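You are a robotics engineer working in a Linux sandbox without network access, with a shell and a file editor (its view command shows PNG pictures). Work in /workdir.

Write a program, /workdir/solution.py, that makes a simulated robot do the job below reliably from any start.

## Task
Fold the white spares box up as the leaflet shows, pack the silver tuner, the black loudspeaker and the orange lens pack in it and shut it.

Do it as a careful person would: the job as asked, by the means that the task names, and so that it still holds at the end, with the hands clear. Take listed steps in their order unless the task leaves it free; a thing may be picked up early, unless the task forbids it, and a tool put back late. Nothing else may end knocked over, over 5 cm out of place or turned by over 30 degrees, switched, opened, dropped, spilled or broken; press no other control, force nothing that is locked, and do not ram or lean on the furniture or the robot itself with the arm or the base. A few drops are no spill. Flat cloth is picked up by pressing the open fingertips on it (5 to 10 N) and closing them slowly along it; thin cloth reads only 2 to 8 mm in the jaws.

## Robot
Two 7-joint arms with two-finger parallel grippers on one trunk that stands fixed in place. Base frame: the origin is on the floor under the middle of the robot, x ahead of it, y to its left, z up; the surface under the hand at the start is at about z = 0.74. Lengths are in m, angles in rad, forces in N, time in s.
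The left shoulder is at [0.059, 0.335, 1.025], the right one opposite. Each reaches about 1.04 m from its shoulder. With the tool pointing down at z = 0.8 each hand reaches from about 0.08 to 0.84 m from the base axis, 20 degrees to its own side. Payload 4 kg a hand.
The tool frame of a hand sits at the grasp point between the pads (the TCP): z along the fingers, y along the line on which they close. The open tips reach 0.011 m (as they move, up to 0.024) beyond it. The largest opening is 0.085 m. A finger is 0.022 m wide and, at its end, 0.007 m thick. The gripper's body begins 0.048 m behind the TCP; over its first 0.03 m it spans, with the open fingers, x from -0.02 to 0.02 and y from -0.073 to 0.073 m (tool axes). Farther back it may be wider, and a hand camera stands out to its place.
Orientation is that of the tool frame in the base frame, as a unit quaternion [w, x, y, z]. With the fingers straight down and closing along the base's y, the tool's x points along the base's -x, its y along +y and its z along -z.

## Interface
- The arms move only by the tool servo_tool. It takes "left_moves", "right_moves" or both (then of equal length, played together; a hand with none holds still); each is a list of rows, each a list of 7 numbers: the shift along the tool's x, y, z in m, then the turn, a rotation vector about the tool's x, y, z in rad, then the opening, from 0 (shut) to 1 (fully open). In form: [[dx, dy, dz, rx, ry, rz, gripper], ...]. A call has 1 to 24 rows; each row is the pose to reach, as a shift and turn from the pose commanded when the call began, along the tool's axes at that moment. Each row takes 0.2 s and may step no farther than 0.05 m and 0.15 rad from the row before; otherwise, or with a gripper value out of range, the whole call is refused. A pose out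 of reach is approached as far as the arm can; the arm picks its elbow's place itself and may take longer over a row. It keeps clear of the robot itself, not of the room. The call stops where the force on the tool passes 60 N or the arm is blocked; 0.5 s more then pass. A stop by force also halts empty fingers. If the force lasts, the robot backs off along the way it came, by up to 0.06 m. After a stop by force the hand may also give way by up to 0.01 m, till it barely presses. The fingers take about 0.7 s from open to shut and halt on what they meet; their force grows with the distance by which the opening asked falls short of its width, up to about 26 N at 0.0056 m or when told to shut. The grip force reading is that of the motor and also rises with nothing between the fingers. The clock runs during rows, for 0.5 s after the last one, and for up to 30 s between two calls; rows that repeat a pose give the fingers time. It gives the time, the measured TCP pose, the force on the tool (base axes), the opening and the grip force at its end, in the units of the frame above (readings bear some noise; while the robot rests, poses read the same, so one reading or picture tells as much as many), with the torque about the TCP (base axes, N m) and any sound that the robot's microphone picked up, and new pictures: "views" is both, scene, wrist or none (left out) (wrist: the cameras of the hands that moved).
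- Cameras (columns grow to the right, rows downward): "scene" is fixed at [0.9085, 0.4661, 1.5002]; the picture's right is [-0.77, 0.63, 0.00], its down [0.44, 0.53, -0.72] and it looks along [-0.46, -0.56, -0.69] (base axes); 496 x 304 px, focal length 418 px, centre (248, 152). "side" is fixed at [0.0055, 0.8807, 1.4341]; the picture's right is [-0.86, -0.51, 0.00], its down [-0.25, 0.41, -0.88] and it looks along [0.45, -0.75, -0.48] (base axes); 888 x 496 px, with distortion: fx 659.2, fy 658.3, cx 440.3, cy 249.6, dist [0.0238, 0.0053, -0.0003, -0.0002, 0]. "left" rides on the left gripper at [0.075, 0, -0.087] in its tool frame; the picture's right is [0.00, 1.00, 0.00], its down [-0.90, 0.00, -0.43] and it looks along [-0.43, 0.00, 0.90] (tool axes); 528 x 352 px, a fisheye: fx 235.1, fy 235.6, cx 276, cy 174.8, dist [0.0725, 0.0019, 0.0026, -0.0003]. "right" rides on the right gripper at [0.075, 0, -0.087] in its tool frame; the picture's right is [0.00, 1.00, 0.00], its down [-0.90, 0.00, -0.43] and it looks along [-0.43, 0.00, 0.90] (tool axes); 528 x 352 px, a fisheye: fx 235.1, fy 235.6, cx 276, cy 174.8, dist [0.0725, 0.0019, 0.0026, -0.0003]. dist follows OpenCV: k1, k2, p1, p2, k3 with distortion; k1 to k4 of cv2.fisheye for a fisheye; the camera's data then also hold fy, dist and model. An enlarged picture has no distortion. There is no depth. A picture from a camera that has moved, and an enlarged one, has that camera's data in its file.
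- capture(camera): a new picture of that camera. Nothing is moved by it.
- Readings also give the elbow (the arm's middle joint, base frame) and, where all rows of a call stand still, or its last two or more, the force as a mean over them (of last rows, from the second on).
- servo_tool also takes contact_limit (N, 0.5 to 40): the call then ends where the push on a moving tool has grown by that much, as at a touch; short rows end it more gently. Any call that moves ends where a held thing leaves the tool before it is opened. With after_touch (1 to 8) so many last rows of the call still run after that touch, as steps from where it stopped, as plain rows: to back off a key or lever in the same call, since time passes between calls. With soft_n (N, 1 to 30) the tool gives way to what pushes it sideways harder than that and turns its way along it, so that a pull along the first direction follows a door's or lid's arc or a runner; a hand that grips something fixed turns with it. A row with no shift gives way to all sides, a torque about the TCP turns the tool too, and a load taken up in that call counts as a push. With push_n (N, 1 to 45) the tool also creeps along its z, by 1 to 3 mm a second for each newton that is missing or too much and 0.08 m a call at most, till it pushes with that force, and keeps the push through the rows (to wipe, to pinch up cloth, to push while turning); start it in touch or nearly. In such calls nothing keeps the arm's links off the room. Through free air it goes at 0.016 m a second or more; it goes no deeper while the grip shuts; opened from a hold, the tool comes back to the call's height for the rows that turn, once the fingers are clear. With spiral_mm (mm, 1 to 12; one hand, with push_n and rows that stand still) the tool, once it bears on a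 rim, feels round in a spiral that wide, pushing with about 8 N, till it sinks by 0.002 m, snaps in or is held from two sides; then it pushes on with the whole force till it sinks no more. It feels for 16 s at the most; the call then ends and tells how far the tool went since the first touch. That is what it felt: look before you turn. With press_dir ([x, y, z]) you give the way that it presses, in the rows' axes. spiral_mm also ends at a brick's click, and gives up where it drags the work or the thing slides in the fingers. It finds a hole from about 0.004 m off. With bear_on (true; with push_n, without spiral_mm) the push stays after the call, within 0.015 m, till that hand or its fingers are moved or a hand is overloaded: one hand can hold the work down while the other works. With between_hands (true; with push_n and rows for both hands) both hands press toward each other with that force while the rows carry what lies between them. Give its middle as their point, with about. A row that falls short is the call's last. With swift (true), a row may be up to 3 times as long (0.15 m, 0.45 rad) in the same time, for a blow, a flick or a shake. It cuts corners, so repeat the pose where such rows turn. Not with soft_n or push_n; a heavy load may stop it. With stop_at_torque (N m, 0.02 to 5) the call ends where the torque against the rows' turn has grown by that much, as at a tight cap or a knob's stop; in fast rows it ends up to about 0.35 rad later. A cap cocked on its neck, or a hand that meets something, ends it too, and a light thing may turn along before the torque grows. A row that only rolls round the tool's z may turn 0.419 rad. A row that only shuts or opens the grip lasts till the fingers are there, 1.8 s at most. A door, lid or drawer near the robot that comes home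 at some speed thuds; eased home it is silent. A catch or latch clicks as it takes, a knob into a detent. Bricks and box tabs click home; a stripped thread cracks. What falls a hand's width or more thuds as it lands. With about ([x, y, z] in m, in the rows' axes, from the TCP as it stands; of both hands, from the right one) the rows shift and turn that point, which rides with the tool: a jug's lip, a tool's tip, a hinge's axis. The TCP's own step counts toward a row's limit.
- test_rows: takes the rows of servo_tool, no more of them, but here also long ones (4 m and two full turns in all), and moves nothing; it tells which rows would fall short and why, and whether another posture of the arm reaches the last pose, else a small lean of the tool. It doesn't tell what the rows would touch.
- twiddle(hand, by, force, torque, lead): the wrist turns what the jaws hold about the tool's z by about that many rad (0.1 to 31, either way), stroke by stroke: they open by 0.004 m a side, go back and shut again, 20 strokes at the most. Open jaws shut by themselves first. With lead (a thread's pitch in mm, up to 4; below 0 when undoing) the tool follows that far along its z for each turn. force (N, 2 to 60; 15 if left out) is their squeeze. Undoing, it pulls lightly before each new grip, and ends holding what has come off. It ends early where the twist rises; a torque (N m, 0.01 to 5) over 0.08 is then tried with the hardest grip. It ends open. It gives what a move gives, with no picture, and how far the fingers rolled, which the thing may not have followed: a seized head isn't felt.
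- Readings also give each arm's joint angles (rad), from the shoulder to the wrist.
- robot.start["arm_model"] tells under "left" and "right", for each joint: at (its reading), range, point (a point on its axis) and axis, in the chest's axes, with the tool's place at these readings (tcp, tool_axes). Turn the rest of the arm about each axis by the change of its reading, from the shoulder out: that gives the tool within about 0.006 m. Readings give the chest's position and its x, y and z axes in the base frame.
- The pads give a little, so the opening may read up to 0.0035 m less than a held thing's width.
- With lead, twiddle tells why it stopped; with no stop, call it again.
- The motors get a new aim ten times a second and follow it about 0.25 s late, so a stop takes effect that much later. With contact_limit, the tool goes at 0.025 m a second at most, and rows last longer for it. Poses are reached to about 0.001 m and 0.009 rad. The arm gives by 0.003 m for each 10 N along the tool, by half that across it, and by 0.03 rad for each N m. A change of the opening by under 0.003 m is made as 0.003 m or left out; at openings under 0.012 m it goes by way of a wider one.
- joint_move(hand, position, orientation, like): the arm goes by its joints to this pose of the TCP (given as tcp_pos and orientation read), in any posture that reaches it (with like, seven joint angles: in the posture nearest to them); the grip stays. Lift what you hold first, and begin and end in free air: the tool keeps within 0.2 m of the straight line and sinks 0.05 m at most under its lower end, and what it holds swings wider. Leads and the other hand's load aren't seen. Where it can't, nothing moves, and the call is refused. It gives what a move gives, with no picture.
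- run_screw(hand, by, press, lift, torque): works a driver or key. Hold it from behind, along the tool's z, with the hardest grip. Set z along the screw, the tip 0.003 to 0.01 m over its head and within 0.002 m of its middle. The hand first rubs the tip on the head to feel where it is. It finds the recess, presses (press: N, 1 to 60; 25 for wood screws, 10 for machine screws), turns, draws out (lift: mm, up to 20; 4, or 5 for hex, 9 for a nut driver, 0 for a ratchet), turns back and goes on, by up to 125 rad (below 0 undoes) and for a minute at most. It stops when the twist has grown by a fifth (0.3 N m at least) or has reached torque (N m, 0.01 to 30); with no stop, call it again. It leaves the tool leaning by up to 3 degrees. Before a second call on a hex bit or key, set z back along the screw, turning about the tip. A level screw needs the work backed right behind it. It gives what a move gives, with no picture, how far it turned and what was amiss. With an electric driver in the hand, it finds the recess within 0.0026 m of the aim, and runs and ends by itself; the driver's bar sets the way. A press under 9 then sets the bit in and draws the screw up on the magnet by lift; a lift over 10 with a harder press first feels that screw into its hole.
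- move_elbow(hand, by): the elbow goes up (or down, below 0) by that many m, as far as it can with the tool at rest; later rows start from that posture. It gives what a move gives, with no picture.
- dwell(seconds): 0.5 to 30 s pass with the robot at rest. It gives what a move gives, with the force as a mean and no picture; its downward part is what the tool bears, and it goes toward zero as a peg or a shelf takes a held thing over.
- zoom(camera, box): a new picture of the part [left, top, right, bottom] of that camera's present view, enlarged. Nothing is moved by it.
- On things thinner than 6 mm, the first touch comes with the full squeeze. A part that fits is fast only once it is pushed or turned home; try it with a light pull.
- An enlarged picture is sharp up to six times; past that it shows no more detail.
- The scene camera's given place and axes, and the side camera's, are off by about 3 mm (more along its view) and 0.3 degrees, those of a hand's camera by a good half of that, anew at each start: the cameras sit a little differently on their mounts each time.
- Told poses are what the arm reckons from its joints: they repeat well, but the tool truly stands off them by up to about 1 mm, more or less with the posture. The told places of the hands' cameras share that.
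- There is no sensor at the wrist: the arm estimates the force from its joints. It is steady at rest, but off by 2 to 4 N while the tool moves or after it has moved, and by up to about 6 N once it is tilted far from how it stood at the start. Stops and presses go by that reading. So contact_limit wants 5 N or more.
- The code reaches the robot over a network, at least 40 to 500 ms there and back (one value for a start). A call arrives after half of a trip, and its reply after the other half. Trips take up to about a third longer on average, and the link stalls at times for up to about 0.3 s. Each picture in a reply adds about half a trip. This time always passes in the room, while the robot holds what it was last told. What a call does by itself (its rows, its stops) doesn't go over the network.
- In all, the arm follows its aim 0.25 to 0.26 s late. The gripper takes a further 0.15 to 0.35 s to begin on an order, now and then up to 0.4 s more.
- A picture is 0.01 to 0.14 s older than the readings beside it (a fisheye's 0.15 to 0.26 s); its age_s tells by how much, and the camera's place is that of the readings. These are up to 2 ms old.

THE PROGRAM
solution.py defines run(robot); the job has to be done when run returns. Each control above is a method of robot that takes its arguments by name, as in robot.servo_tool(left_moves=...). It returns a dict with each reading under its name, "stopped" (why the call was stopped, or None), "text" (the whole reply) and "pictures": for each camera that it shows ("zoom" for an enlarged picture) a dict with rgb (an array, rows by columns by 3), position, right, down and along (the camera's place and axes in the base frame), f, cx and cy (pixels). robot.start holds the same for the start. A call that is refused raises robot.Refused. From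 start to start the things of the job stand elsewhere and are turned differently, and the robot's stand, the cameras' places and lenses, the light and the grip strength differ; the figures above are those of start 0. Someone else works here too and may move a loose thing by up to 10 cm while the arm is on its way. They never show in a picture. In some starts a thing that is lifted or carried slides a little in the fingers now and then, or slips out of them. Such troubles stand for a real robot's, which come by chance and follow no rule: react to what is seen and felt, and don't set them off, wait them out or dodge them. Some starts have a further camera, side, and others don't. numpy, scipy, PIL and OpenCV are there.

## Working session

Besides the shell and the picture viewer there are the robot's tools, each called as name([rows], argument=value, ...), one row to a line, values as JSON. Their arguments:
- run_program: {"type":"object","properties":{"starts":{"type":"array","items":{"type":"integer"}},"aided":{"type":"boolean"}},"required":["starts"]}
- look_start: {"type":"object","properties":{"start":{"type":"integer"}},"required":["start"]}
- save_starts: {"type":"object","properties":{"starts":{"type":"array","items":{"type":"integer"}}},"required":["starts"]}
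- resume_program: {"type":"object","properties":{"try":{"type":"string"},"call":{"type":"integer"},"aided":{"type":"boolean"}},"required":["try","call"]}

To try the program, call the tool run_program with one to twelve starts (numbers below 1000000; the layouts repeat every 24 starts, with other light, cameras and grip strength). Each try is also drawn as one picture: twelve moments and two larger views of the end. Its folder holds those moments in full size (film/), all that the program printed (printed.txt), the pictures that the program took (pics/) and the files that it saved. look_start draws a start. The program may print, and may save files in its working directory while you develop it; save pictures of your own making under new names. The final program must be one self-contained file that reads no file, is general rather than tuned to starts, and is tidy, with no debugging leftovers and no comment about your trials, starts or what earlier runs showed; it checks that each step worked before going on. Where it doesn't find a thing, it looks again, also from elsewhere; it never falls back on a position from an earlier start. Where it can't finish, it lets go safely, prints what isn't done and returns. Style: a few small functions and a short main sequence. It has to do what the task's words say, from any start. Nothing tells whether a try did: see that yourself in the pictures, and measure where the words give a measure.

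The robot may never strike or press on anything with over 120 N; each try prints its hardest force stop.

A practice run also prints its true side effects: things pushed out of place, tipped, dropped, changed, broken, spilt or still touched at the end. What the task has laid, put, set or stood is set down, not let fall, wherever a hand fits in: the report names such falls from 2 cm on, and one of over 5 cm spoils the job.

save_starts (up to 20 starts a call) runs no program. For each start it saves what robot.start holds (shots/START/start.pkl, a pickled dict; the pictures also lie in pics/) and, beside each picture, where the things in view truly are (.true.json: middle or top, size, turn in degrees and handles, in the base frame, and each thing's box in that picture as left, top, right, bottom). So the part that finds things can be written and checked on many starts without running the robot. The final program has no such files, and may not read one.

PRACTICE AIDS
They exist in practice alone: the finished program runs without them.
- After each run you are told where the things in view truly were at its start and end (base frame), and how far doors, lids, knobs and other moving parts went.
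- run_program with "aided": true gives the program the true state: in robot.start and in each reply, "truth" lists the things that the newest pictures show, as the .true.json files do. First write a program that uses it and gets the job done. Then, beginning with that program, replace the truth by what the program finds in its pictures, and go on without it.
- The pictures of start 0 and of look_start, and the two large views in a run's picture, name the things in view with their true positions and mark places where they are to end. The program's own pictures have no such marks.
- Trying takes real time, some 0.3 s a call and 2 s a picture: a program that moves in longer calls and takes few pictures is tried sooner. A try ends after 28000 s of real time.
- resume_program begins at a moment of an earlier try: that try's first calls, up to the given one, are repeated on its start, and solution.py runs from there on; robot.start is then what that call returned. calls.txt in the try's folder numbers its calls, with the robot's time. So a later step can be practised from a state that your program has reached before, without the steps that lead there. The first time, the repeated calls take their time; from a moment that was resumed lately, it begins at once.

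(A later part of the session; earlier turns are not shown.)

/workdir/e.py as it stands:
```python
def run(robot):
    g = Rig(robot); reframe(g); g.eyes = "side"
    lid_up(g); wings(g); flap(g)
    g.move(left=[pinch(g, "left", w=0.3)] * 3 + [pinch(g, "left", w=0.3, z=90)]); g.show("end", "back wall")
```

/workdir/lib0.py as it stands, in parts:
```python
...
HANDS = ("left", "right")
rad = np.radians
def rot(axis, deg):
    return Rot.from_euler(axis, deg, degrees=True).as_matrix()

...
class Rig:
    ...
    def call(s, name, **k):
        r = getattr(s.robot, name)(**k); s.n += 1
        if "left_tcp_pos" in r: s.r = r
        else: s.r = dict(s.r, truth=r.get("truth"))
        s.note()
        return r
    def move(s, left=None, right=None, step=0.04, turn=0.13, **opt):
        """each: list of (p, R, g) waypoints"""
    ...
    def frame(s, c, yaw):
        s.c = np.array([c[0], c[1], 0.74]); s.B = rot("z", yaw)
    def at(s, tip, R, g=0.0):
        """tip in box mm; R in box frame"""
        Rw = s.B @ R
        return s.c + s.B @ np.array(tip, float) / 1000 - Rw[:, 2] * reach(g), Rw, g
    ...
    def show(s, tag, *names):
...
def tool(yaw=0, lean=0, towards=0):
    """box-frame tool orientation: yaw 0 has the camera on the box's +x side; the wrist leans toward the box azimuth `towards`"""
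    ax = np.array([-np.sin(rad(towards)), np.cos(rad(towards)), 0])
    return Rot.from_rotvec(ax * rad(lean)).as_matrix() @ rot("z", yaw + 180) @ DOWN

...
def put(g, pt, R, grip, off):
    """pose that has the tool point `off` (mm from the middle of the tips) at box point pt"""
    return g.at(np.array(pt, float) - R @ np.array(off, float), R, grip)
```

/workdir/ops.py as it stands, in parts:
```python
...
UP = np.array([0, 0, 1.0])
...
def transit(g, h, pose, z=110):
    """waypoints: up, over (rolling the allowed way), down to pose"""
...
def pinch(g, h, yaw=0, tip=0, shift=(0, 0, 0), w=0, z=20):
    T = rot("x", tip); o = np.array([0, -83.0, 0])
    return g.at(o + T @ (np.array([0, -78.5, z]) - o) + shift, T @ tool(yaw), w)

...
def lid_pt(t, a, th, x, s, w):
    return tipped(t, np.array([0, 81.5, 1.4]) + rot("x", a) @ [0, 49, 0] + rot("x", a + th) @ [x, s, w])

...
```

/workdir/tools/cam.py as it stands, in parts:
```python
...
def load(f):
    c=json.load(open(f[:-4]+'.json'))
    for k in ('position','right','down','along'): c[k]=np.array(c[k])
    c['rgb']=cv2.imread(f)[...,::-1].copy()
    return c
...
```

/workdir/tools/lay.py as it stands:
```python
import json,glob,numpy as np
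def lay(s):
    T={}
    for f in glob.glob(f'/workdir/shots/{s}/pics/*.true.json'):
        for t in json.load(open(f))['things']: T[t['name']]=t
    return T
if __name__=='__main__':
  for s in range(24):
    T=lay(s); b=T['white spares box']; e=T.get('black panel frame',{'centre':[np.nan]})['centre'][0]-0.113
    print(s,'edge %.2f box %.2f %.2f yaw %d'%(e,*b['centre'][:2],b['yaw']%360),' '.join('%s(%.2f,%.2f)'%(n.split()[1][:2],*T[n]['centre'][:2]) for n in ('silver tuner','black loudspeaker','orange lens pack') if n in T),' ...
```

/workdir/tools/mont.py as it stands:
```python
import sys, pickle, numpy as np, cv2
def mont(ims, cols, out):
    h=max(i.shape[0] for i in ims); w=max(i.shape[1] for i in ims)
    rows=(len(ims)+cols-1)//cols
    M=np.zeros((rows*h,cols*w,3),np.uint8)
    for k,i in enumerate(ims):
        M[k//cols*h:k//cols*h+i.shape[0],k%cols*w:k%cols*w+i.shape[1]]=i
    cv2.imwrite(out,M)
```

```bash
cd /workdir; ls runs | tail -5; ls runs/059_start0; cat runs/059_start0/printed.txt; cat runs/059_start0/calls.txt | cut -c1-120 | tail -30; ls view; cat tools/zz.py; python3 tools/lay.py
```

```text
055_start0
056_start0
057_start0
058_start0
059_start0
calls.txt
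film
film.png
pics
printed.txt
solution.py
[3] 180s tipped: L[0.2, -93.4, 18.0] F[-2, 1, -2] R[-1.0, 350.6, 89.9] F[-3, 0, 1] box[0, -25, 59] y-178 t45 WT=88 IW=92 FW=90 LS=90 RS=90 LBE=88 RBE=87 BW=-2 
[5] 182s under: L[-0.1, -93.9, 17.4] F[-3, 0, -1] R[-0.5, 105.2, 147.3] F[0, 0, -3] box[0, -26, 59] y-178 t44 
[7] 186s up: L[0.0, -93.9, 17.6] F[-1, -2, -2] R[0.6, -17.4, 167.4] F[-1, 2, 1] box[1, -27, 61] y-178 t46 L=5 RBE=90 BW=89 
[9] 189s rel: L[0.2, -93.6, 17.4] F[-2, 1, -2] R[0.2, 99.5, 189.1] F[-1, 0, 0] box[1, -26, 59] y-178 t45 L=1 BW=44 
[12] 197s open: L[0.2, -93.6, 17.4] F[-3, 0, -2] R[114.0, 32.5, 271.8] F[0, -1, -1] box[1, -26, 59] y-178 t45 
[14] 199s pinch: L[0.1, -93.7, 17.5] F[-3, 0, -2] R[114.0, 32.1, 272.8] F[0, -1, 0] box[1, -26, 59] y-178 t45 
[16] 203s roll: L[0.2, -93.8, 17.2] F[-3, 0, -2] R[77.5, 1.8, 272.5] F[1, -1, 2] box[0, -25, 59] y-178 t44 RLW=100 
[18] 207s rel: L[0.1, -93.6, 17.4] F[-2, 0, -2] R[102.9, 8.3, 377.7] F[-1, 1, -2] box[0, -25, 59] y-178 t44 RLW=50 
Traceback (most recent call last):
  File "solution.py", line 436, in run
    lid_up(g); wings(g); flap(g)
               ~~~~~^^^
  File "solution.py", line 420, in wings
    g.move(**{h: transit(g, h, (p, R, 0.8), 380) + [W(0, 0, 0.8)]}); g.show("open")
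    ~~~~~~^^^^^^^^^^^^^^^^^^^^^^^^^^^^^^^^^^^^^^^^^^^^^^^^^^^^^^^^^
  File "solution.py", line 75, in move
    if "out of reach" in r["text"] and s.strict: raise RuntimeError([l for l in r["text"].split("\n") if "out of reach" in l])
                                                 ^^^^^^^^^^^^^^^^^^^^^^^^^^^^^^^^^^^^^^^^^^^^^^^^^^^^^^^^^^^^^^^^^^^^^^^^^^^^^
RuntimeError: ['right hand out of reach, approached as far as the arm can: row 2 (row 2: joint 6 at its end (1 is at the shoulder); short by 0.012 m and 0.122 rad)']
84 162.6 s servo_tool
85 163.5 s servo_tool
86 164.5 s servo_tool
87 165.4 s servo_tool
88 166.4 s servo_tool
89 167.4 s servo_tool
90 168.3 s servo_tool
91 169.5 s servo_tool
92 171.4 s servo_tool
93 173.3 s servo_tool
94 177.4 s servo_tool
95 179.6 s servo_tool
96 179.7 s capture
97 182.2 s servo_tool
98 182.3 s capture
99 186.1 s servo_tool
100 186.2 s capture
101 188.6 s servo_tool
102 188.7 s capture
103 193.7 s servo_tool
104 197.2 s servo_tool
105 197.3 s capture
106 198.7 s servo_tool
107 198.8 s capture
108 203.0 s servo_tool
109 203.0 s capture
110 207.3 s servo_tool
111 207.3 s capture
112 211.5 s servo_tool
113 213.0 s servo_tool
a.png
b.png
m_left0.png
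m_left1.png
m_right0.png
m_right1.png
m_scene0.png
m_scene1.png
import sys,glob; sys.path.insert(0,'/workdir/tools')
from mont import *
# zz.py [run] [cols] [width] [indices]
run=sorted(glob.glob('/workdir/runs/*'))[-1] if len(sys.argv)<2 or sys.argv[1]=='-' else glob.glob(f'/workdir/runs/{sys.argv[1]}*')[0]
cols=int(sys.argv[2]) if len(sys.argv)>2 else 3; W=int(sys.argv[3]) if len(sys.argv)>3 else 500
fs=[f for f in sorted(glob.glob(run+'/pics/*.png')) if '/000_' not in f]
if len(sys.argv)>4: fs=[fs[i] for i in eval(sys.argv[4])]
ims=[]
for f in fs:
    i=cv2.imread(f); i=cv2.resize(i,None,fx=W/i.shape[1],fy=W/i.shape[1],interpolation=cv2.INTER_AREA)
    i=((i/255.)**0.8*255).astype(np.uint8)
    cv2.putText(i,f.split('/')[-1][:-4],(3,14),0,0.45,(0,255,255)); ims.append(i)
print(run,len(fs)); mont(ims,cols,'/workdir/view/a.png')
0 edge 0.40 box 0.56 -0.21 yaw 181 tu(0.51,0.18) lo(0.69,0.08) le(0.53,0.07) frame y 0.36
1 edge 0.40 box 0.62 -0.09 yaw 133 tu(0.62,0.16) lo(0.71,0.17) le(0.50,0.09) frame y 0.41
2 edge nan box 0.51 -0.28 yaw 188 tu(0.44,-0.00) lo(0.52,0.12) le(0.62,-0.03) frame y nan
3 edge nan box 0.56 -0.21 yaw 176 tu(0.44,0.09) lo(0.72,0.01) le(0.53,0.05) frame y nan
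4 edge 0.35 box 0.53 -0.11 yaw 152 tu(0.68,0.22) lo(0.48,0.15) le(0.57,0.15) frame y 0.41
5 edge 0.35 box 0.54 -0.27 yaw 147 tu(0.55,0.08) lo(0.69,-0.05) le(0.67,0.05) frame y 0.32
6 edge 0.30 box 0.53 -0.06 yaw 168 tu(0.39,0.23) lo(0.35,0.07) le(0.58,0.19) frame y 0.41
7 edge nan box 0.50 -0.18 yaw 142 tu(0.47,0.06) lo(0.56,0.12) le(0.68,0.07) frame y nan
8 edge 0.35 box 0.50 -0.18 yaw 207 tu(0.50,0.12) lo(0.40,0.14) le(0.69,0.03) frame y 0.36
9 edge 0.40 box 0.58 -0.06 yaw 198 tu(0.57,0.24) lo(0.79,0.24) le(0.71,0.13) frame y 0.41
10 edge 0.40 box 0.63 -0.09 yaw 190 tu(0.49,0.16) lo(0.46,0.23) le(0.73,0.12) frame y 0.47
11 edge 0.40 box 0.60 -0.20 yaw 153 tu(0.46,0.09) lo(0.53,0.17) le(0.80,0.07) frame y 0.36
12 edge nan box 0.49 -0.12 yaw 174 tu(0.49,0.13) lo(0.39,0.19) le(0.58,0.20) frame y nan
13 edge 0.35 box 0.57 -0.14 yaw 162 tu(0.46,0.19) lo(0.59,0.14) le(0.70,0.18) frame y 0.41
14 edge 0.45 box 0.60 -0.16 yaw 182 tu(0.69,0.13) lo(0.60,0.23) le(0.85,0.10) frame y 0.41
15 edge 0.35 box 0.48 -0.18 yaw 181 tu(0.73,-0.02) lo(0.44,0.07) le(0.63,0.02) frame y 0.27
16 edge 0.45 box 0.59 -0.10 yaw 156 tu(0.73,0.11) lo(0.59,0.15) le(0.87,0.02) frame y 0.32
17 edge 0.45 box 0.60 -0.18 yaw 218 tu(0.77,-0.06) lo(0.66,0.11) le(0.86,0.11) frame y 0.36
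18 edge 0.40 box 0.56 -0.05 yaw 168 tu(0.52,0.27) lo(0.68,0.18) le(0.46,0.18) frame y 0.47
19 edge 0.50 box 0.64 -0.21 yaw 194 tu(0.73,0.06) lo(0.81,0.14) le(0.63,0.02) frame y 0.36
20 edge nan box 0.56 -0.07 yaw 211 tu(0.47,0.21) lo(0.59,0.26) le(0.70,0.10) frame y nan
21 edge nan box 0.55 -0.11 yaw 194 tu(0.45,0.19) lo(0.66,0.11) le(0.59,0.28) frame y nan
22 edge 0.45 box 0.64 -0.14 yaw 182 tu(0.53,0.23) lo(0.67,0.17) le(0.76,0.20) frame y 0.41
23 edge 0.45 box 0.68 -0.29 yaw 171 tu(0.56,0.00) lo(0.76,0.00) le(0.54,0.08) frame y 0.27
```

View /workdir/start0/pics/000_side.png

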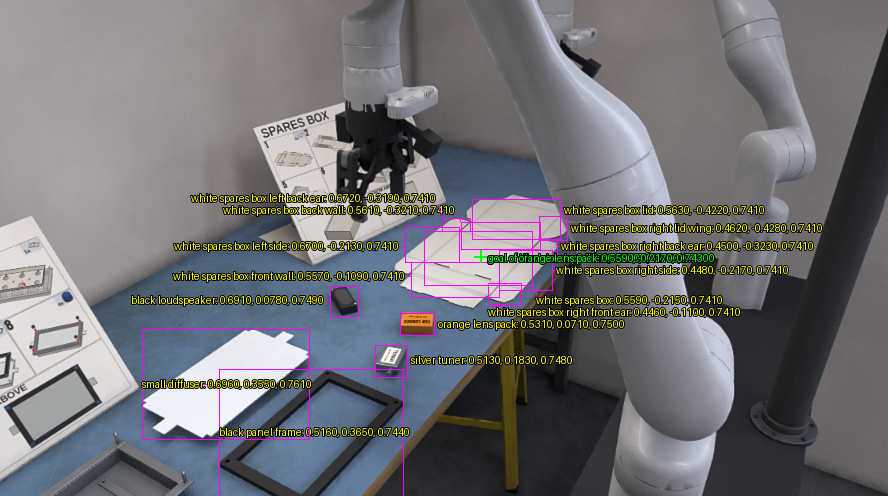

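```bash
cd /workdir; cat >> ops.py <<'EOF'

def wings(g, h="right", t=22, a=37, to=100):
    g.move(left=[pinch(g, "left", tip=t)] * 2, turn=0.1); g.show("tip")
    for sx, yaw in ((1, 0), (-1, -180)):
        def W(th, up=0, w=0, out=0, back=0):
            return g.at(lid_pt(t, a, 0, sx * (82 + out + 31 * np.cos(rad(th))), 108 + up, 31 * np.sin(rad(th)) - back), rot("x", t + a - 90) @ tool(yaw - sx * th), w)
        g.move(**{h: transit(g, h, W(0, 45, 0.8, 40, 90), 100) + [W(0, 45, 0.8, 40), W(0, 0, 0.8)]}); g.show("open")
        g.move(**{h: [W(0)] * 4}); g.show("pinch")
        g.move(**{h: [W(th) for th in np.linspace(0, to, 9)] + [W(to)]}); g.show("roll")
        g.move(**{h: [W(th) for th in np.linspace(to, 50, 4)] + [W(50, 0, 0.2)] * 3 + [W(50, 45, 0.2), W(50, 45, 0.2, 50), W(50, 45, 0.2, 50, 130)]}); g.show("rel")

def flap(g, h="right", t=22, a=37, to=125):
    def W(t, a, th, up=0, w=0, back=0):
        r = 14 + up
        return g.at(lid_pt(t, a, 0, 0, 153.1 + r * np.cos(rad(th)), r * np.sin(rad(th)) - back), rot("x", t + a + th - 90) @ tool(-180), w)
    g.move(**{h: transit(g, h, W(t, a, 0, 45, 0.8, 90), 100) + [W(t, a, 0, 45, 0.8), W(t, a, 0, 0, 0.8)] + [W(t, a, 0)] * 4}); g.show("pinch")
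    ks = np.linspace(0, 1, 8)[1:]
    g.move(left=[pinch(g, "left", tip=t * (1 - k)) for k in ks], **{h: [W(t * (1 - k), a - (a - 25) * k, 75 * k) for k in ks]}, turn=0.1); g.show("level")
    g.move(**{h: [W(0, 25 - 17 * k, 75 + (to - 75) * k) for k in ks] + [W(0, 8, to)]}); g.show("fold")
    g.move(**{h: [W(0, 8 + 22 * k, to - (to - 62) * k) for k in ks] + [W(0, 30, 62, 0, 0.25)] * 3 + [W(0, 30, 62, 60, 0.25)]}); g.show("rel")
EOF
cat lib0.py ops.py e.py > solution.py
```

```text
(no output)
```

resume_program(try="039_start0", call=93, aided=true)

```text
start 0: the program ran to its end; ended at 246 s after 39 calls; force stops 0; side effects: none; picture: runs/060_start0/film.png
truly, at the start (base frame, m): white spares box middle [0.559, -0.215, 0.741], turned -179.0 degrees; silver tuner middle [0.513, 0.183, 0.748], turned 106.0 degrees; white spares box inside top [0.559, -0.217, 0.743], turned -179.0 degrees; black loudspeaker middle [0.691, 0.078, 0.749], turned -34.0 degrees; orange lens pack middle [0.531, 0.071, 0.75], turned 28.0 degrees; white spares box right back ear middle [0.45, -0.323, 0.741], turned to 0.0 degrees (shut 90.0, open 0.0); white spares box right side middle [0.448, -0.217, 0.741], turned to 0.0 degrees (shut 90.0, open 0.0); white spares box back wall middle [0.561, -0.321, 0.741], turned to -0.0 degrees (shut 90.0, open 0.0); white spares box right lid wing middle [0.462, -0.428, 0.741], turned to 0.0 degrees (shut 90.0, open 0.0); black panel frame middle [0.516, 0.365, 0.744], turned -90.0 degrees; white spares box lid middle [0.563, -0.422, 0.741], turned to 0.0 degrees (shut 90.0, open 0.0); white spares box right front ear middle [0.446, -0.11, 0.741], turned to -0.0 degrees (shut 90.0, open 0.0); white spares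 box front wall middle [0.557, -0.109, 0.741], turned to -0.0 degrees (shut 90.0, open 0.0); white spares box left back ear middle [0.672, -0.319, 0.741], turned to 0.0 degrees (shut 90.0, open 0.0); white spares box left side middle [0.67, -0.213, 0.741], turned to 0.0 degrees (shut 90.0, open 0.0); small diffuser middle [0.696, 0.355, 0.761], turned -90.0 degrees
truly, at the end (base frame, m): white spares box middle [0.531, -0.107, 0.741], turned -178.0 degrees; silver tuner middle [0.513, 0.183, 0.748], turned 106.0 degrees; white spares box inside top [0.531, -0.108, 0.743], turned -178.0 degrees; black loudspeaker middle [0.691, 0.078, 0.749], turned -34.0 degrees; orange lens pack middle [0.531, 0.071, 0.75], turned 28.0 degrees; white spares box wall top middle [0.527, -0.028, 0.791], turned to 87.0 degrees (shut 90.0, open 0.0); white spares box inner wall middle [0.528, -0.032, 0.767], turned to 92.2 degrees (shut 90.0, open 0.0); white spares box front wall middle [0.527, -0.025, 0.766], turned to 89.4 degrees (shut 90.0, open 0.0); white spares box lid flap middle [0.541, -0.376, 0.84], turned to 63.5 degrees (shut 90.0, open 0.0); white spares box left front ear middle [0.585, -0.026, 0.766], turned to 89.6 degrees (shut 90.0, open 0.0); white spares box left side middle [0.617, -0.103, 0.766], turned to 90.0 degrees (shut 90.0, open 0.0); white spares box right side middle [0.444, -0.11, 0.766], turned to 90.0 degrees (shut 90.0, open 0.0); white spares box lid middle [0.538, -0.304, 0.79], turned to -0.5 degrees (shut 90.0, open 0.0); white spares box left lid wing middle [0.632, -0.298, 0.805], turned to 49.5 degrees (shut 90.0, open 0.0); white spares box right lid wing middle [0.444, -0.305, 0.805], turned to 50.2 degrees (shut 90.0, open 0.0); white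 spares box left back ear middle [0.593, -0.183, 0.766], turned to 88.6 degrees (shut 90.0, open 0.0)
truly, parts that move: white spares box right back ear turns from 90 (shut) to 0 (open) degrees: 0 at the start, 0 to 89.5 on the way, 87.2 at the end; white spares box right side turns from 90 (shut) to 0 (open) degrees: 0 at the start, 0 to 90 on the way, 90 at the end; white spares box back wall turns from 90 (shut) to 0 (open) degrees: -0 at the start, -2.2 to 88.9 on the way, 8 at the end; white spares box right lid wing turns from 90 (shut) to 0 (open) degrees: 0 at the start, 0 to 99.5 on the way, 50.2 at the end; white spares box lid turns from 90 (shut) to 0 (open) degrees: 0 at the start, -1 to 5.3 on the way, -0.5 at the end; white spares box right front ear turns from 90 (shut) to 0 (open) degrees: -0 at the start, -0 to -0 on the way, -0 at the end; white spares box front wall turns from 90 (shut) to 0 (open) degrees: -0 at the start, -0 to 90.3 on the way, 89.4 at the end; white spares box left back ear turns from 90 (shut) to 0 (open) degrees: 0 at the start, 0 to 89.5 on the way, 88.6 at the end
[3] 180s tipped: L[0.3, -93.3, 18.1] F[-2, 1, -2] R[-1.0, 350.4, 89.9] F[-2, 0, 1] box[0, -26, 59] y-178 t45 WT=88 IW=92 FW=90 LS=90 RS=90 LBE=88 RBE=87 BW=-2 
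[5] 182s under: L[-0.1, -93.8, 17.5] F[-3, 1, -1] R[-0.3, 105.7, 147.3] F[-1, 0, -2] box[0, -26, 59] y-178 t45 
[7] 186s up: L[0.0, -94.4, 17.5] F[-1, -1, -3] R[-0.2, -17.0, 167.4] F[-1, 1, 2] box[1, -27, 61] y-178 t46 L=5 RBE=90 BW=89 
[9] 188s rel: L[0.3, -94.1, 17.4] F[0, 0, -2] R[-0.1, 99.7, 188.6] F[-1, -1, 0] box[1, -26, 59] y-178 t45 L=1 BW=44 
[11] 190s tip: L[-0.0, -85.4, 20.5] F[-1, 0, -1] R[-0.2, 99.7, 188.4] F[0, -1, -1] box[0, -7, 32] y-178 t22 L=3 BW=57 
[14] 199s open: L[-0.2, -86.3, 20.7] F[-1, 0, -2] R[112.7, 150.1, 196.4] F[0, 0, 0] box[0, -7, 32] y-178 t22 L=0 RBE=88 BW=37 
[16] 201s pinch: L[0.0, -86.1, 20.5] F[-1, 1, -2] R[113.1, 150.1, 196.3] F[-2, -1, -2] box[0, -7, 32] y-178 t22 
[18] 205s roll: L[0.1, -85.7, 20.6] F[-1, 2, -1] R[76.9, 123.9, 212.6] F[0, -1, -1] box[1, -7, 32] y-178 t21 RLW=100 
[20] 211s rel: L[0.1, -86.4, 20.5] F[-1, 0, -2] R[151.2, 264.1, 181.3] F[-1, 0, -1] box[1, -7, 32] y-178 t21 RLW=50 
[23] 218s open: L[0.2, -86.3, 20.5] F[-1, 1, -1] R[-113.0, 150.2, 197.4] F[-2, 0, 1] box[1, -7, 32] y-178 t22 
[25] 220s pinch: L[-0.1, -86.0, 20.7] F[-1, 1, -1] R[-112.6, 149.6, 196.9] F[-1, -1, 0] box[0, -7, 32] y-178 t22 
[27] 224s roll: L[-0.0, -86.1, 20.6] F[0, 1, -1] R[-76.5, 124.1, 212.2] F[0, -1, -2] box[0, -7, 32] y-178 t22 LLW=99 BW=35 
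[29] 230s rel: L[0.0, -86.1, 20.6] F[0, 2, 0] R[-152.1, 264.1, 181.9] F[-1, 0, 1] box[1, -7, 32] y-178 t22 LLW=50 
[31] 234s pinch: L[0.0, -85.9, 20.8] F[-1, 2, 0] R[0.7, 180.6, 247.9] F[-1, 0, 0] box[1, -7, 32] y-178 t22 
[33] 237s level: L[1.0, -77.5, 20.5] F[1, 4, -1] R[-0.6, 262.7, 100.0] F[-1, -4, 2] box[1, 0, 2] y-178 t0 LF=74 
[35] 240s fold: L[1.1, -76.9, 20.2] F[0, 5, -1] R[-1.8, 271.8, 40.2] F[1, -5, 3] box[1, 1, 2] y-178 t0 LF=125 BW=8 
[37] 244s rel: L[0.4, -78.6, 20.8] F[2, 1, 0] R[-1.0, 254.6, 175.2] F[-2, 0, 0] box[0, -1, 2] y-178 t0 LF=64 
[39] 246s end: L[0.5, -79.1, 90.8] F[0, 2, -2] R[-1.0, 254.6, 175.3] F[-2, 0, 1] box[0, -1, 1] y-178 t0
```

```bash
cd /workdir; python3 tools/zz.py - 3 500 "[5,7,10,12,15,16,17,18]"
```

```text
Traceback (most recent call last):
  File "/workdir/tools/zz.py", line 7, in <module>
    if len(sys.argv)>4: fs=[fs[i] for i in eval(sys.argv[4])]
                            ~~^^^
IndexError: list index out of range
```

View /workdir/view/a.png

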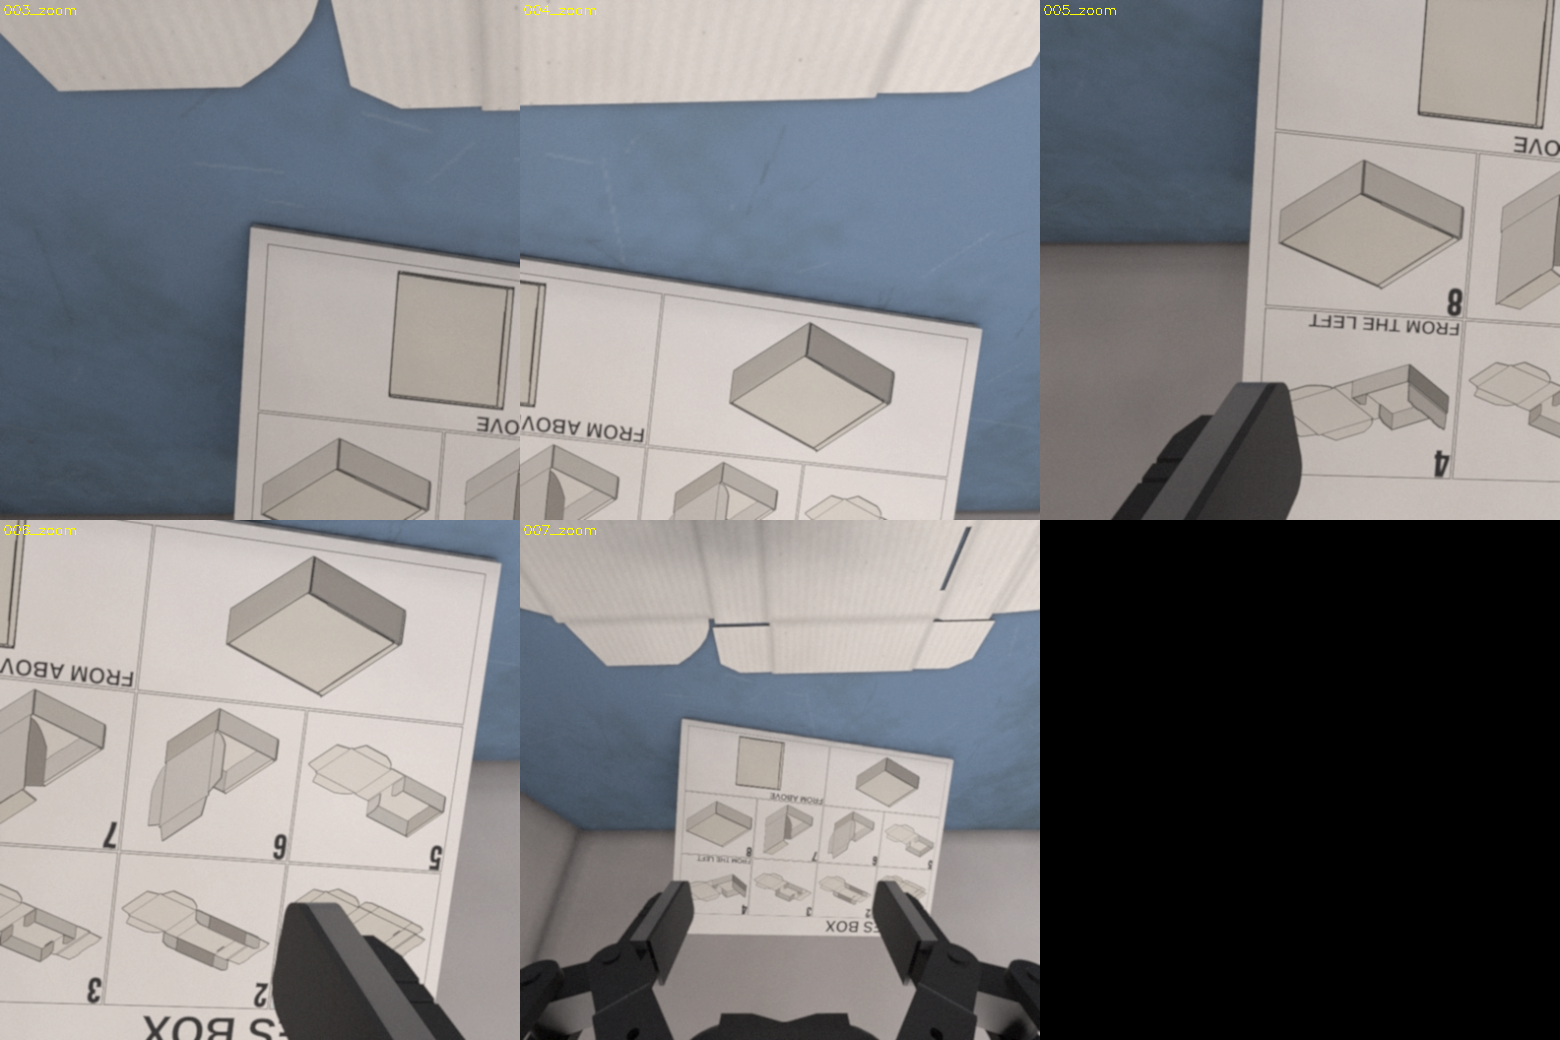

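```bash
cd /workdir; ls runs/060_start0/pics/*.png | wc -l; python3 tools/zz.py - 3 500 "[-11,-9,-6,-4,-2,-1]"
```

```text
18
/workdir/runs/060_start0 6
```

View /workdir/view/a.png

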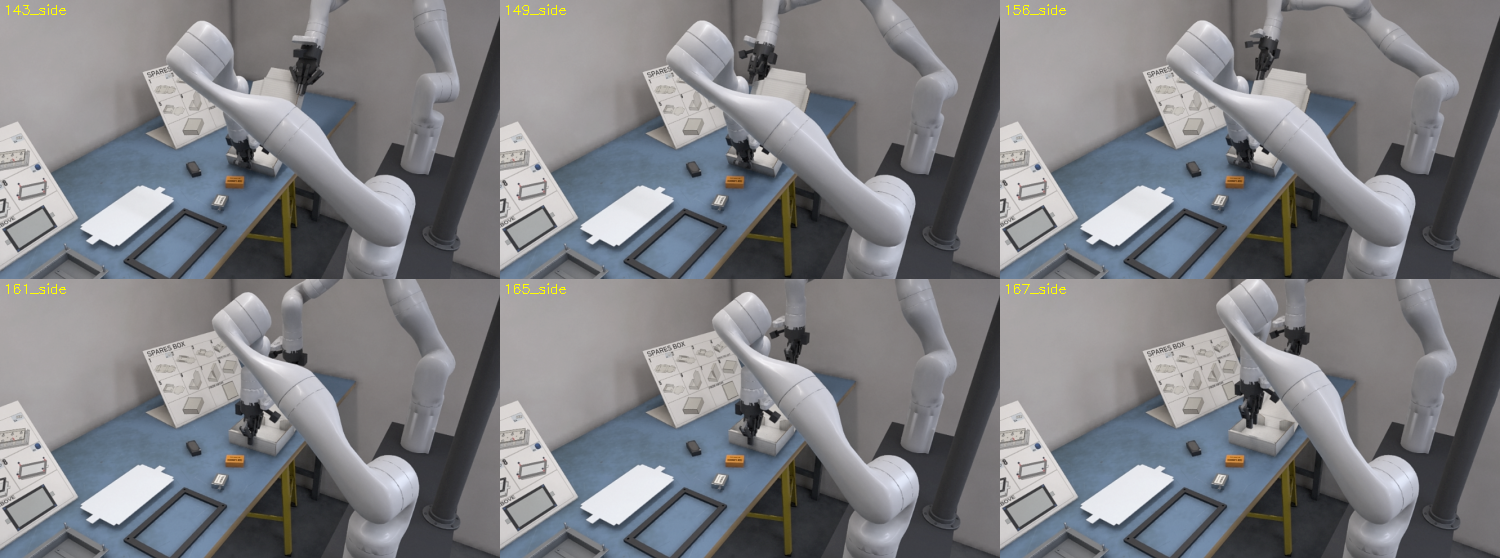

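```bash
cd /workdir; python3 - <<'EOF'
import json
t=json.load(open('shots/0/pics/000_side.true.json')) if __import__('os').path.exists('shots/0/pics/000_side.true.json') else None
import glob
print(glob.glob('shots/0/**/*',recursive=True))
for f in glob.glob('shots/0/**/*.true.json',recursive=True)[:1]:
    d=json.load(open(f))
    for t in (d if isinstance(d,list) else d.get('things',d)):
        if 'spares' not in t['name'] or 'inside' in t['name']: print(t)
EOF
tail -3 runs/060_start0/calls.txt
cat >> ops.py <<'EOF'

SLOTS = {"silver tuner": ((-38, 24), 0, 38, 17), "black loudspeaker": ((37, 24), 0, 32, 19), "orange lens pack": ((0, -31), 90, 40, 20)}
def pack(g, name, h="left"):
    xy, az, width, height = SLOTS[name]
    g.call("capture", camera="side")
    t = g.T[name]; p = (np.array(t["centre"]) - g.c) @ g.B * 1000
    yaw = (t["yaw"] - np.degrees(np.arctan2(g.B[1, 0], g.B[0, 0])) - 10) % 180 + 10
    to = min((az, az + 180), key=lambda a: abs(a - yaw))
    w = width / 85; shut = (width - 8) / 85
    def G(xy, z, yaw, grip):
        q, R, _ = g.at([xy[0], xy[1], z], tool(yaw), w)
        return q, R, grip
    g.move(**{h: transit(g, h, G(p, 50, yaw, w + 0.3), 90) + [G(p, 4, yaw, w + 0.3)]}); g.show("down")
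    g.move(**{h: [G(p, 4, yaw, shut)] * 3}); g.show(f"grip {g.r[h + '_gripper_width']} {g.r[h + '_grip_force']}")
    g.move(**{h: transit(g, h, G(xy, 40, to, shut), 70) + [G(xy, 7.5, to, shut)]}); g.show("in")
    g.move(**{h: [G(xy, 7.5, to, w + 0.1)] * 3 + [G(xy, 80, to, w + 0.1)]}); g.show("out")
    print(name, np.round((np.array(g.T[name]["centre"]) - g.c) @ g.B * 1000))
EOF
cat > e.py <<'EOF'
def run(robot):
    g = Rig(robot); g.eyes = "side"; g.call("capture", camera="side"); g.frame([0.531, -0.1065], -178)
    g.move(right=[g.at([0, 260, 200], tool(-180))])
    for n in SLOTS: pack(g, n)
    g.call("capture", camera="scene"); g.call("capture", camera="left")
EOF
cat lib0.py ops.py e.py > solution.py
```

```text
['shots/0/start.pkl', 'shots/0/pics', 'shots/0/pics/000_scene.png', 'shots/0/pics/000_left.json', 'shots/0/pics/000_left.png', 'shots/0/pics/000_side.true.json', 'shots/0/pics/000_scene.json', 'shots/0/pics/000_scene.true.json', 'shots/0/pics/000_right.true.json', 'shots/0/pics/000_right.png', 'shots/0/pics/000_left.true.json', 'shots/0/pics/000_side.json', 'shots/0/pics/000_right.json', 'shots/0/pics/000_side.png']
{'name': 'silver tuner', 'centre': [0.513, 0.183, 0.748], 'size': [0.064, 0.038, 0.017], 'yaw': 106.0, 'tilt': 0, 'foot_top_z': [0.74, 0.757], 'box': [375, 345, 407, 377]}
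{'name': 'white spares box inside', 'top': [0.559, -0.217, 0.743], 'size': [0.146, 0.126], 'yaw': -179.0}
{'name': 'black loudspeaker', 'centre': [0.691, 0.078, 0.749], 'size': [0.07, 0.032, 0.019], 'yaw': -34.0, 'tilt': 0, 'foot_top_z': [0.74, 0.759], 'box': [330, 286, 358, 316]}
{'name': 'orange lens pack', 'centre': [0.531, 0.071, 0.75], 'size': [0.056, 0.04, 0.02], 'yaw': 28.0, 'tilt': 0, 'foot_top_z': [0.74, 0.76], 'box': [400, 313, 434, 335]}
{'name': 'black panel frame', 'centre': [0.516, 0.365, 0.744], 'size': [0.228, 0.148, 0.009], 'yaw': -90.0, 'tilt': 0, 'foot_top_z': [0.74, 0.749], 'box': [219, 369, 403, 500]}
{'name': 'small diffuser', 'centre': [0.696, 0.355, 0.761], 'size': [0.266, 0.142, 0.002], 'yaw': -90.0, 'tilt': 0, 'foot_top_z': [0.76, 0.762], 'box': [142, 329, 309, 439]}
130 244.0 s capture
131 246.1 s servo_tool
132 246.1 s capture
```

resume_program(try="060_start0", call=132, aided=true)

```text
start 0: the program ran to its end; ended at 287 s after 32 calls; force stops 0; side effects: none; picture: runs/061_start0/film.png
truly, at the start (base frame, m): white spares box middle [0.559, -0.215, 0.741], turned -179.0 degrees; silver tuner middle [0.513, 0.183, 0.748], turned 106.0 degrees; white spares box inside top [0.559, -0.217, 0.743], turned -179.0 degrees; black loudspeaker middle [0.691, 0.078, 0.749], turned -34.0 degrees; orange lens pack middle [0.531, 0.071, 0.75], turned 28.0 degrees; white spares box right back ear middle [0.45, -0.323, 0.741], turned to 0.0 degrees (shut 90.0, open 0.0); white spares box right side middle [0.448, -0.217, 0.741], turned to 0.0 degrees (shut 90.0, open 0.0); white spares box back wall middle [0.561, -0.321, 0.741], turned to -0.0 degrees (shut 90.0, open 0.0); white spares box right lid wing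 middle [0.462, -0.428, 0.741], turned to 0.0 degrees (shut 90.0, open 0.0); black panel frame middle [0.516, 0.365, 0.744], turned -90.0 degrees; white spares box lid middle [0.563, -0.422, 0.741], turned to 0.0 degrees (shut 90.0, open 0.0); white spares box right front ear middle [0.446, -0.11, 0.741], turned to -0.0 degrees (shut 90.0, open 0.0); white spares box front wall middle [0.557, -0.109, 0.741], turned to -0.0 degrees (shut 90.0, open 0.0); white spares box left back ear middle [0.672, -0.319, 0.741], turned to 0.0 degrees (shut 90.0, open 0.0); white spares box left side middle [0.67, -0.213, 0.741], turned to 0.0 degrees (shut 90.0, open 0.0); small diffuser middle [0.696, 0.355, 0.761], turned -90.0 degrees
truly, at the end (base frame, m): white spares box middle [0.531, -0.107, 0.741], turned -178.0 degrees; silver tuner middle [0.571, -0.128, 0.751], turned -178.0 degrees; white spares box inside top [0.531, -0.108, 0.743], turned -178.0 degrees; black loudspeaker middle [0.495, -0.131, 0.752], turned 2.0 degrees; orange lens pack middle [0.447, 0.03, 0.75], turned 26.0 degrees; white spares box wall top middle [0.527, -0.028, 0.791], turned to 87.0 degrees (shut 90.0, open 0.0); white spares box inner wall middle [0.528, -0.032, 0.767], turned to 92.2 degrees (shut 90.0, open 0.0); white spares box front wall middle [0.527, -0.025, 0.766], turned to 89.4 degrees (shut 90.0, open 0.0); white spares box left front ear middle [0.585, -0.026, 0.766], turned to 89.6 degrees (shut 90.0, open 0.0); white spares box left side middle [0.617, -0.103, 0.766], turned to 90.0 degrees (shut 90.0, open 0.0); white spares box right side middle [0.444, -0.11, 0.766], turned to 90.0 degrees (shut 90.0, open 0.0); white spares box lid flap middle [0.541, -0.376, 0.839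], turned to 63.5 degrees (shut 90.0, open 0.0); white spares box left back ear middle [0.593, -0.183, 0.766], turned to 88.6 degrees (shut 90.0, open 0.0); white spares box right back ear middle [0.475, -0.188, 0.766], turned to 87.2 degrees (shut 90.0, open 0.0); white spares box back wall middle [0.535, -0.211, 0.751], turned to 22.9 degrees (shut 90.0, open 0.0); white spares box lid middle [0.538, -0.304, 0.79], turned to -0.5 degrees (shut 90.0, open 0.0)
truly, parts that move: white spares box right back ear turns from 90 (shut) to 0 (open) degrees: 0 at the start, 0 to 89.5 on the way, 87.2 at the end; white spares box right side turns from 90 (shut) to 0 (open) degrees: 0 at the start, 0 to 90 on the way, 90 at the end; white spares box back wall turns from 90 (shut) to 0 (open) degrees: -0 at the start, -2.2 to 88.9 on the way, 22.9 at the end; white spares box right lid wing turns from 90 (shut) to 0 (open) degrees: 0 at the start, 0 to 99.5 on the way, 50.2 at the end; white spares box lid turns from 90 (shut) to 0 (open) degrees: 0 at the start, -1 to 5.3 on the way, -0.5 at the end; white spares box right front ear turns from 90 (shut) to 0 (open) degrees: -0 at the start, -0 to -0 on the way, -0 at the end; white spares box front wall turns from 90 (shut) to 0 (open) degrees: -0 at the start, -0 to 90.3 on the way, 89.4 at the end; white spares box left back ear turns from 90 (shut) to 0 (open) degrees: 0 at the start, 0 to 89.5 on the way, 88.6 at the end
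[5] 252s down: L[7.1, -289.6, 9.3] F[1, 1, -1] R[0.2, 259.5, 200.6] F[-1, 0, 2] box[0, 0, 1] y-178 t0 WT=87 IW=92 FW=89 LF=64 LLW=50 RLW=50 BW=23 
[7] 255s grip 0.038 25.3: L[7.4, -289.6, 3.2] F[2, 1, -1] R[0.2, 259.5, 200.6] F[-1, 0, 3] box[0, 0, 1] y-178 t0 
[9] 259s in: L[-37.7, 24.7, 6.6] F[1, 2, -2] R[0.2, 259.4, 200.6] F[-1, -1, 0] box[0, 0, 1] y-178 t0 LS=90 RS=90 LBE=89 RBE=87 
[11] 261s out: L[-37.9, 24.5, 81.1] F[1, 0, -1] R[0.2, 259.5, 200.5] F[0, -1, 0] box[0, 0, 1] y-178 t0 
silver tuner [-39.  23.  11.]
[14] 264s down: L[-166.4, -178.0, 8.6] F[0, 1, 1] R[0.3, 259.5, 200.5] F[0, -1, 1] box[0, 0, 1] y-178 t0 
[16] 266s grip 0.032 26.2: L[-166.2, -178.4, 3.6] F[0, 0, 0] R[0.2, 259.4, 200.5] F[0, -1, 1] box[0, 0, 1] y-178 t0 
[18] 270s in: L[37.8, 24.2, 6.9] F[0, 0, -1] R[0.3, 259.5, 200.5] F[0, -1, 2] box[0, 0, 1] y-178 t0 
[20] 272s out: L[37.3, 23.8, 81.1] F[1, 1, 0] R[0.2, 259.5, 200.5] F[0, -1, 2] box[0, 0, 1] y-178 t0 
black loudspeaker [37. 23. 12.]
[24] 279s down: L[-5.4, -177.5, 8.9] F[0, 1, 0] R[0.2, 259.6, 200.4] F[-1, 0, 2] box[0, 0, 1] y-178 t0 
[26] 281s grip 0.032 0.1: L[-6.6, -176.9, 3.1] F[0, 1, 0] R[0.1, 259.6, 200.4] F[-1, 0, 2] box[0, 0, 1] y-178 t0 
[28] 285s in: L[0.2, -30.7, 6.6] F[1, 0, 1] R[0.2, 259.6, 200.5] F[0, -1, 1] box[0, 0, 1] y-178 t0 
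[30] 287s out: L[0.3, -31.1, 81.8] F[1, 1, 0] R[0.1, 259.6, 200.4] F[0, -2, 1] box[0, 0, 1] y-178 t0 
orange lens pack [  79. -139.   10.]
```

```bash
cd /workdir; tail -1 runs/061_start0/calls.txt
cat >> ops.py <<'EOF'

def on_wing(g, h, a, L, th, s=105, w=26, lean=12, out=0, up=0):
    sx = 1 if h == "left" else -1
    pt = lid_pt(0, a, L, sx * (82 + out + w * np.cos(rad(th)) + 1.4 * np.sin(rad(th))), s, w * np.sin(rad(th)) - 1.4 * np.cos(rad(th)))
    return put(g, pt + UP * up, tool(0 if sx > 0 else -180, lean, 90 - 90 * sx), 0, [-11, 0, 0])

def squeeze(g):
    def go(tag, *ws, **k):
        g.move(**{h: [on_wing(g, h, *w[:3], **(w[3] if len(w) > 3 else {})) for w in ws] for h in HANDS}, **k); g.show(tag)
    g.move(**{h: transit(g, h, on_wing(g, h, 23, 0, 90, out=45), 150) for h in HANDS}); g.show("ready")
    go("sq", (23, 0, 96), (23, 0, 96), step=0.015)
    for a, L in ((45, 0), (70, 0), (86, 6), (90, 18), (90, 32), (90, 45), (90, 55), (90, 62)):
        go(f"{a} {L}", (a, L, 96), (a, L, 96), step=0.015)
    g.call("capture", camera="scene")
    go("open", (90, 62, 96, dict(out=12)), (90, 62, 96, dict(out=12)), step=0.006)
    g.call("dwell", seconds=3); g.show("rest", "lid", "back wall", "lid flap")
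    go("up", (90, 62, 96, dict(out=30, up=80)))
    g.call("capture", camera="scene")
EOF
cat > e.py <<'EOF'
def run(robot):
    g = Rig(robot); g.eyes = "side"; g.call("capture", camera="side"); g.frame([0.531, -0.1065], -178)
    pack(g, "orange lens pack")
    g.move(left=[g.at([100, -50, 180], tool(0))])
    squeeze(g)
EOF
cat lib0.py ops.py e.py > solution.py
```

```text
164 286.8 s capture
```

resume_program(try="061_start0", call=164, aided=true)

```text
start 0: the program ran to its end; ended at 328 s after 39 calls; force stops 0; side effects: none; picture: runs/062_start0/film.png
truly, at the start (base frame, m): white spares box middle [0.559, -0.215, 0.741], turned -179.0 degrees; silver tuner middle [0.513, 0.183, 0.748], turned 106.0 degrees; white spares box inside top [0.559, -0.217, 0.743], turned -179.0 degrees; black loudspeaker middle [0.691, 0.078, 0.749], turned -34.0 degrees; orange lens pack middle [0.531, 0.071, 0.75], turned 28.0 degrees; white spares box right back ear middle [0.45, -0.323, 0.741], turned to 0.0 degrees (shut 90.0, open 0.0); white spares box right side middle [0.448, -0.217, 0.741], turned to 0.0 degrees (shut 90.0, open 0.0); white spares box back wall middle [0.561, -0.321, 0.741], turned to -0.0 degrees (shut 90.0, open 0.0); white spares box right lid wing middle [0.462, -0.428, 0.741], turned to 0.0 degrees (shut 90.0, open 0.0); black panel frame middle [0.516, 0.365, 0.744], turned -90.0 degrees; white spares box lid middle [0.563, -0.422, 0.741], turned to 0.0 degrees (shut 90.0, open 0.0); white spares box right front ear middle [0.446, -0.11, 0.741], turned to -0.0 degrees (shut 90.0, open 0.0); white spares box front wall middle [0.557, -0.109, 0.741], turned to -0.0 degrees (shut 90.0, open 0.0); white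 spares box left back ear middle [0.672, -0.319, 0.741], turned to 0.0 degrees (shut 90.0, open 0.0); white spares box left side middle [0.67, -0.213, 0.741], turned to 0.0 degrees (shut 90.0, open 0.0); small diffuser middle [0.696, 0.355, 0.761], turned -90.0 degrees
truly, at the end (base frame, m): white spares box middle [0.531, -0.107, 0.741], turned -178.0 degrees; silver tuner middle [0.571, -0.128, 0.751], turned -178.0 degrees; white spares box inside top [0.531, -0.108, 0.743], turned -178.0 degrees; black loudspeaker middle [0.495, -0.131, 0.752], turned 2.0 degrees; orange lens pack middle [0.53, -0.074, 0.753], turned 93.0 degrees; white spares box right side middle [0.444, -0.11, 0.766], turned to 90.0 degrees (shut 90.0, open 0.0); white spares box left side middle [0.617, -0.103, 0.766], turned to 90.0 degrees (shut 90.0, open 0.0); white spares box wall top middle [0.527, -0.028, 0.791], turned to 87.0 degrees (shut 90.0, open 0.0); white spares box left back ear middle [0.593, -0.183, 0.766], turned to 88.6 degrees (shut 90.0, open 0.0); white spares box right back ear middle [0.475, -0.188, 0.766], turned to 87.2 degrees (shut 90.0, open 0.0); white spares box inner wall middle [0.528, -0.032, 0.767], turned to 92.2 degrees (shut 90.0, open 0.0); white spares box front wall middle [0.527, -0.025, 0.766], turned to 89.4 degrees (shut 90.0, open 0.0); white spares box back wall middle [0.535, -0.211, 0.751], turned to 21.5 degrees (shut 90.0, open 0.0); white spares box left lid wing middle [0.632, -0.299, 0.801], turned to 49.0 degrees (shut 90.0, open 0.0); white spares box right lid wing middle [0.444, -0.307, 0.802], turned to 50.1 degrees (shut 90.0, open 0.0); leaflet middle [0.889, -0.226, 0.873], turned -101.0 degrees
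truly, parts that move: white spares box right back ear turns from 90 (shut) to 0 (open) degrees: 0 at the start, 0 to 87.2 on the way, 87.2 at the end; white spares box right side turns from 90 (shut) to 0 (open) degrees: 0 at the start, 0 to 90 on the way, 90 at the end; white spares box back wall turns from 90 (shut) to 0 (open) degrees: -0 at the start, -0 to 23.1 on the way, 21.5 at the end; white spares box right lid wing turns from 90 (shut) to 0 (open) degrees: 0 at the start, 0 to 50.2 on the way, 50.1 at the end; white spares box lid turns from 90 (shut) to 0 (open) degrees: 0 at the start, -0.5 to 0 on the way, -0.5 at the end; white spares box right front ear turns from 90 (shut) to 0 (open) degrees: -0 at the start, -0 to -0 on the way, -0 at the end; white spares box front wall turns from 90 (shut) to 0 (open) degrees: -0 at the start, -0 to 89.4 on the way, 89.4 at the end; white spares box left back ear turns from 90 (shut) to 0 (open) degrees: 0 at the start, 0 to 88.6 on the way, 88.6 at the end
[4] 291s down: L[79.9, -139.0, 8.5] F[1, 1, 0] R[0.2, 259.7, 200.4] F[-1, -1, 1] box[0, 0, 1] y-178 t0 WT=87 IW=92 FW=89 LFE=90 LS=90 RS=90 LF=64 RBE=87 RLW=50 LLW=50 
[6] 293s grip 0.0395 25.0: L[79.9, -139.7, 2.6] F[1, 1, 0] R[0.1, 259.7, 200.4] F[-1, -1, 1] box[0, 0, 1] y-178 t0 
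[8] 297s in: L[0.3, -31.2, 5.7] F[1, 1, 1] R[0.1, 259.7, 200.4] F[0, -1, 2] box[0, 0, 1] y-178 t0 LBE=89 BW=23 
[10] 299s out: L[-0.0, -31.7, 80.3] F[1, 1, -1] R[0.1, 259.7, 200.4] F[0, -1, 2] box[0, 0, 1] y-178 t0 
orange lens pack [ -0. -33.  13.]
   > stopped in row 9 (left hand): the arm was blocked (arm near the other arm)
[13] 306s ready: L[137.5, 198.2, 149.7] F[1, 1, -1] R[-130.8, 216.0, 152.7] F[-1, 0, 0] box[0, 0, 1] y-178 t0 
[15] 309s sq: L[91.6, 211.0, 84.3] F[1, 1, 0] R[-91.6, 213.1, 83.9] F[-1, -1, 1] box[0, 0, 1] y-178 t0 
[17] 310s 45 0: L[90.3, 171.1, 127.1] F[0, 1, -1] R[-91.5, 171.6, 126.5] F[0, -2, 0] box[0, 0, 1] y-178 t0 
[19] 312s 70 0: L[90.3, 108.8, 153.7] F[1, 2, -1] R[-91.1, 109.2, 153.3] F[-3, 0, 1] box[0, 0, 1] y-178 t0 
[21] 314s 86 6: L[91.1, 54.7, 152.4] F[0, 2, -1] R[-91.6, 54.6, 152.5] F[-2, 2, 1] box[0, 0, 1] y-178 t0 
[23] 316s 90 18: L[90.5, 23.8, 140.3] F[0, 1, -1] R[-91.5, 23.5, 141.7] F[-2, 1, -1] box[0, 0, 1] y-178 t0 
[25] 317s 90 32: L[90.1, 3.2, 124.9] F[1, 1, 0] R[-91.3, 3.2, 124.3] F[-2, -1, 2] box[0, 0, 1] y-178 t0 
[27] 319s 90 45: L[90.3, -11.8, 105.2] F[1, 2, -1] R[-91.1, -11.6, 105.4] F[0, 1, 1] box[0, 0, 1] y-178 t0 
[29] 320s 90 55: L[90.6, -20.1, 87.5] F[0, 2, -1] R[-91.2, -19.3, 88.6] F[-2, 0, 2] box[0, 0, 1] y-178 t0 
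[31] 321s 90 62: L[90.7, -24.4, 74.8] F[1, 1, 0] R[-91.5, -23.6, 75.2] F[-1, -2, 0] box[0, 0, 1] y-178 t0 
[34] 323s open: L[102.4, -24.1, 75.1] F[0, 1, 0] R[-102.9, -23.1, 75.3] F[-1, -2, 1] box[0, 0, 1] y-178 t0 
[36] 326s rest: L[102.5, -24.0, 75.0] F[0, 1, 0] R[-103.0, -23.2, 75.7] F[-1, -2, 1] box[0, 0, 1] y-178 t0 BW=22 
[38] 328s up: L[120.1, -24.0, 155.1] F[0, 1, -1] R[-120.9, -23.9, 155.5] F[-1, -1, 2] box[0, 0, 1] y-178 t0
```

```bash
cd /workdir; python3 tools/zz.py - 2 760 "[4,5,6,14]"; cat runs/062_start0/calls.txt | tail -42 | head -20
```

```text
/workdir/runs/062_start0 4
162 286.6 s capture
163 286.8 s capture
164 286.8 s capture
165 286.9 s capture
166 287.0 s capture
167 291.1 s servo_tool
168 291.1 s capture
169 293.4 s servo_tool
170 293.5 s capture
171 297.3 s servo_tool
172 297.3 s capture
173 299.4 s servo_tool
174 299.4 s capture
175 302.8 s servo_tool
176 306.4 s servo_tool
177 306.4 s capture
178 308.6 s servo_tool
179 308.7 s capture
180 310.4 s servo_tool
181 310.5 s capture
```

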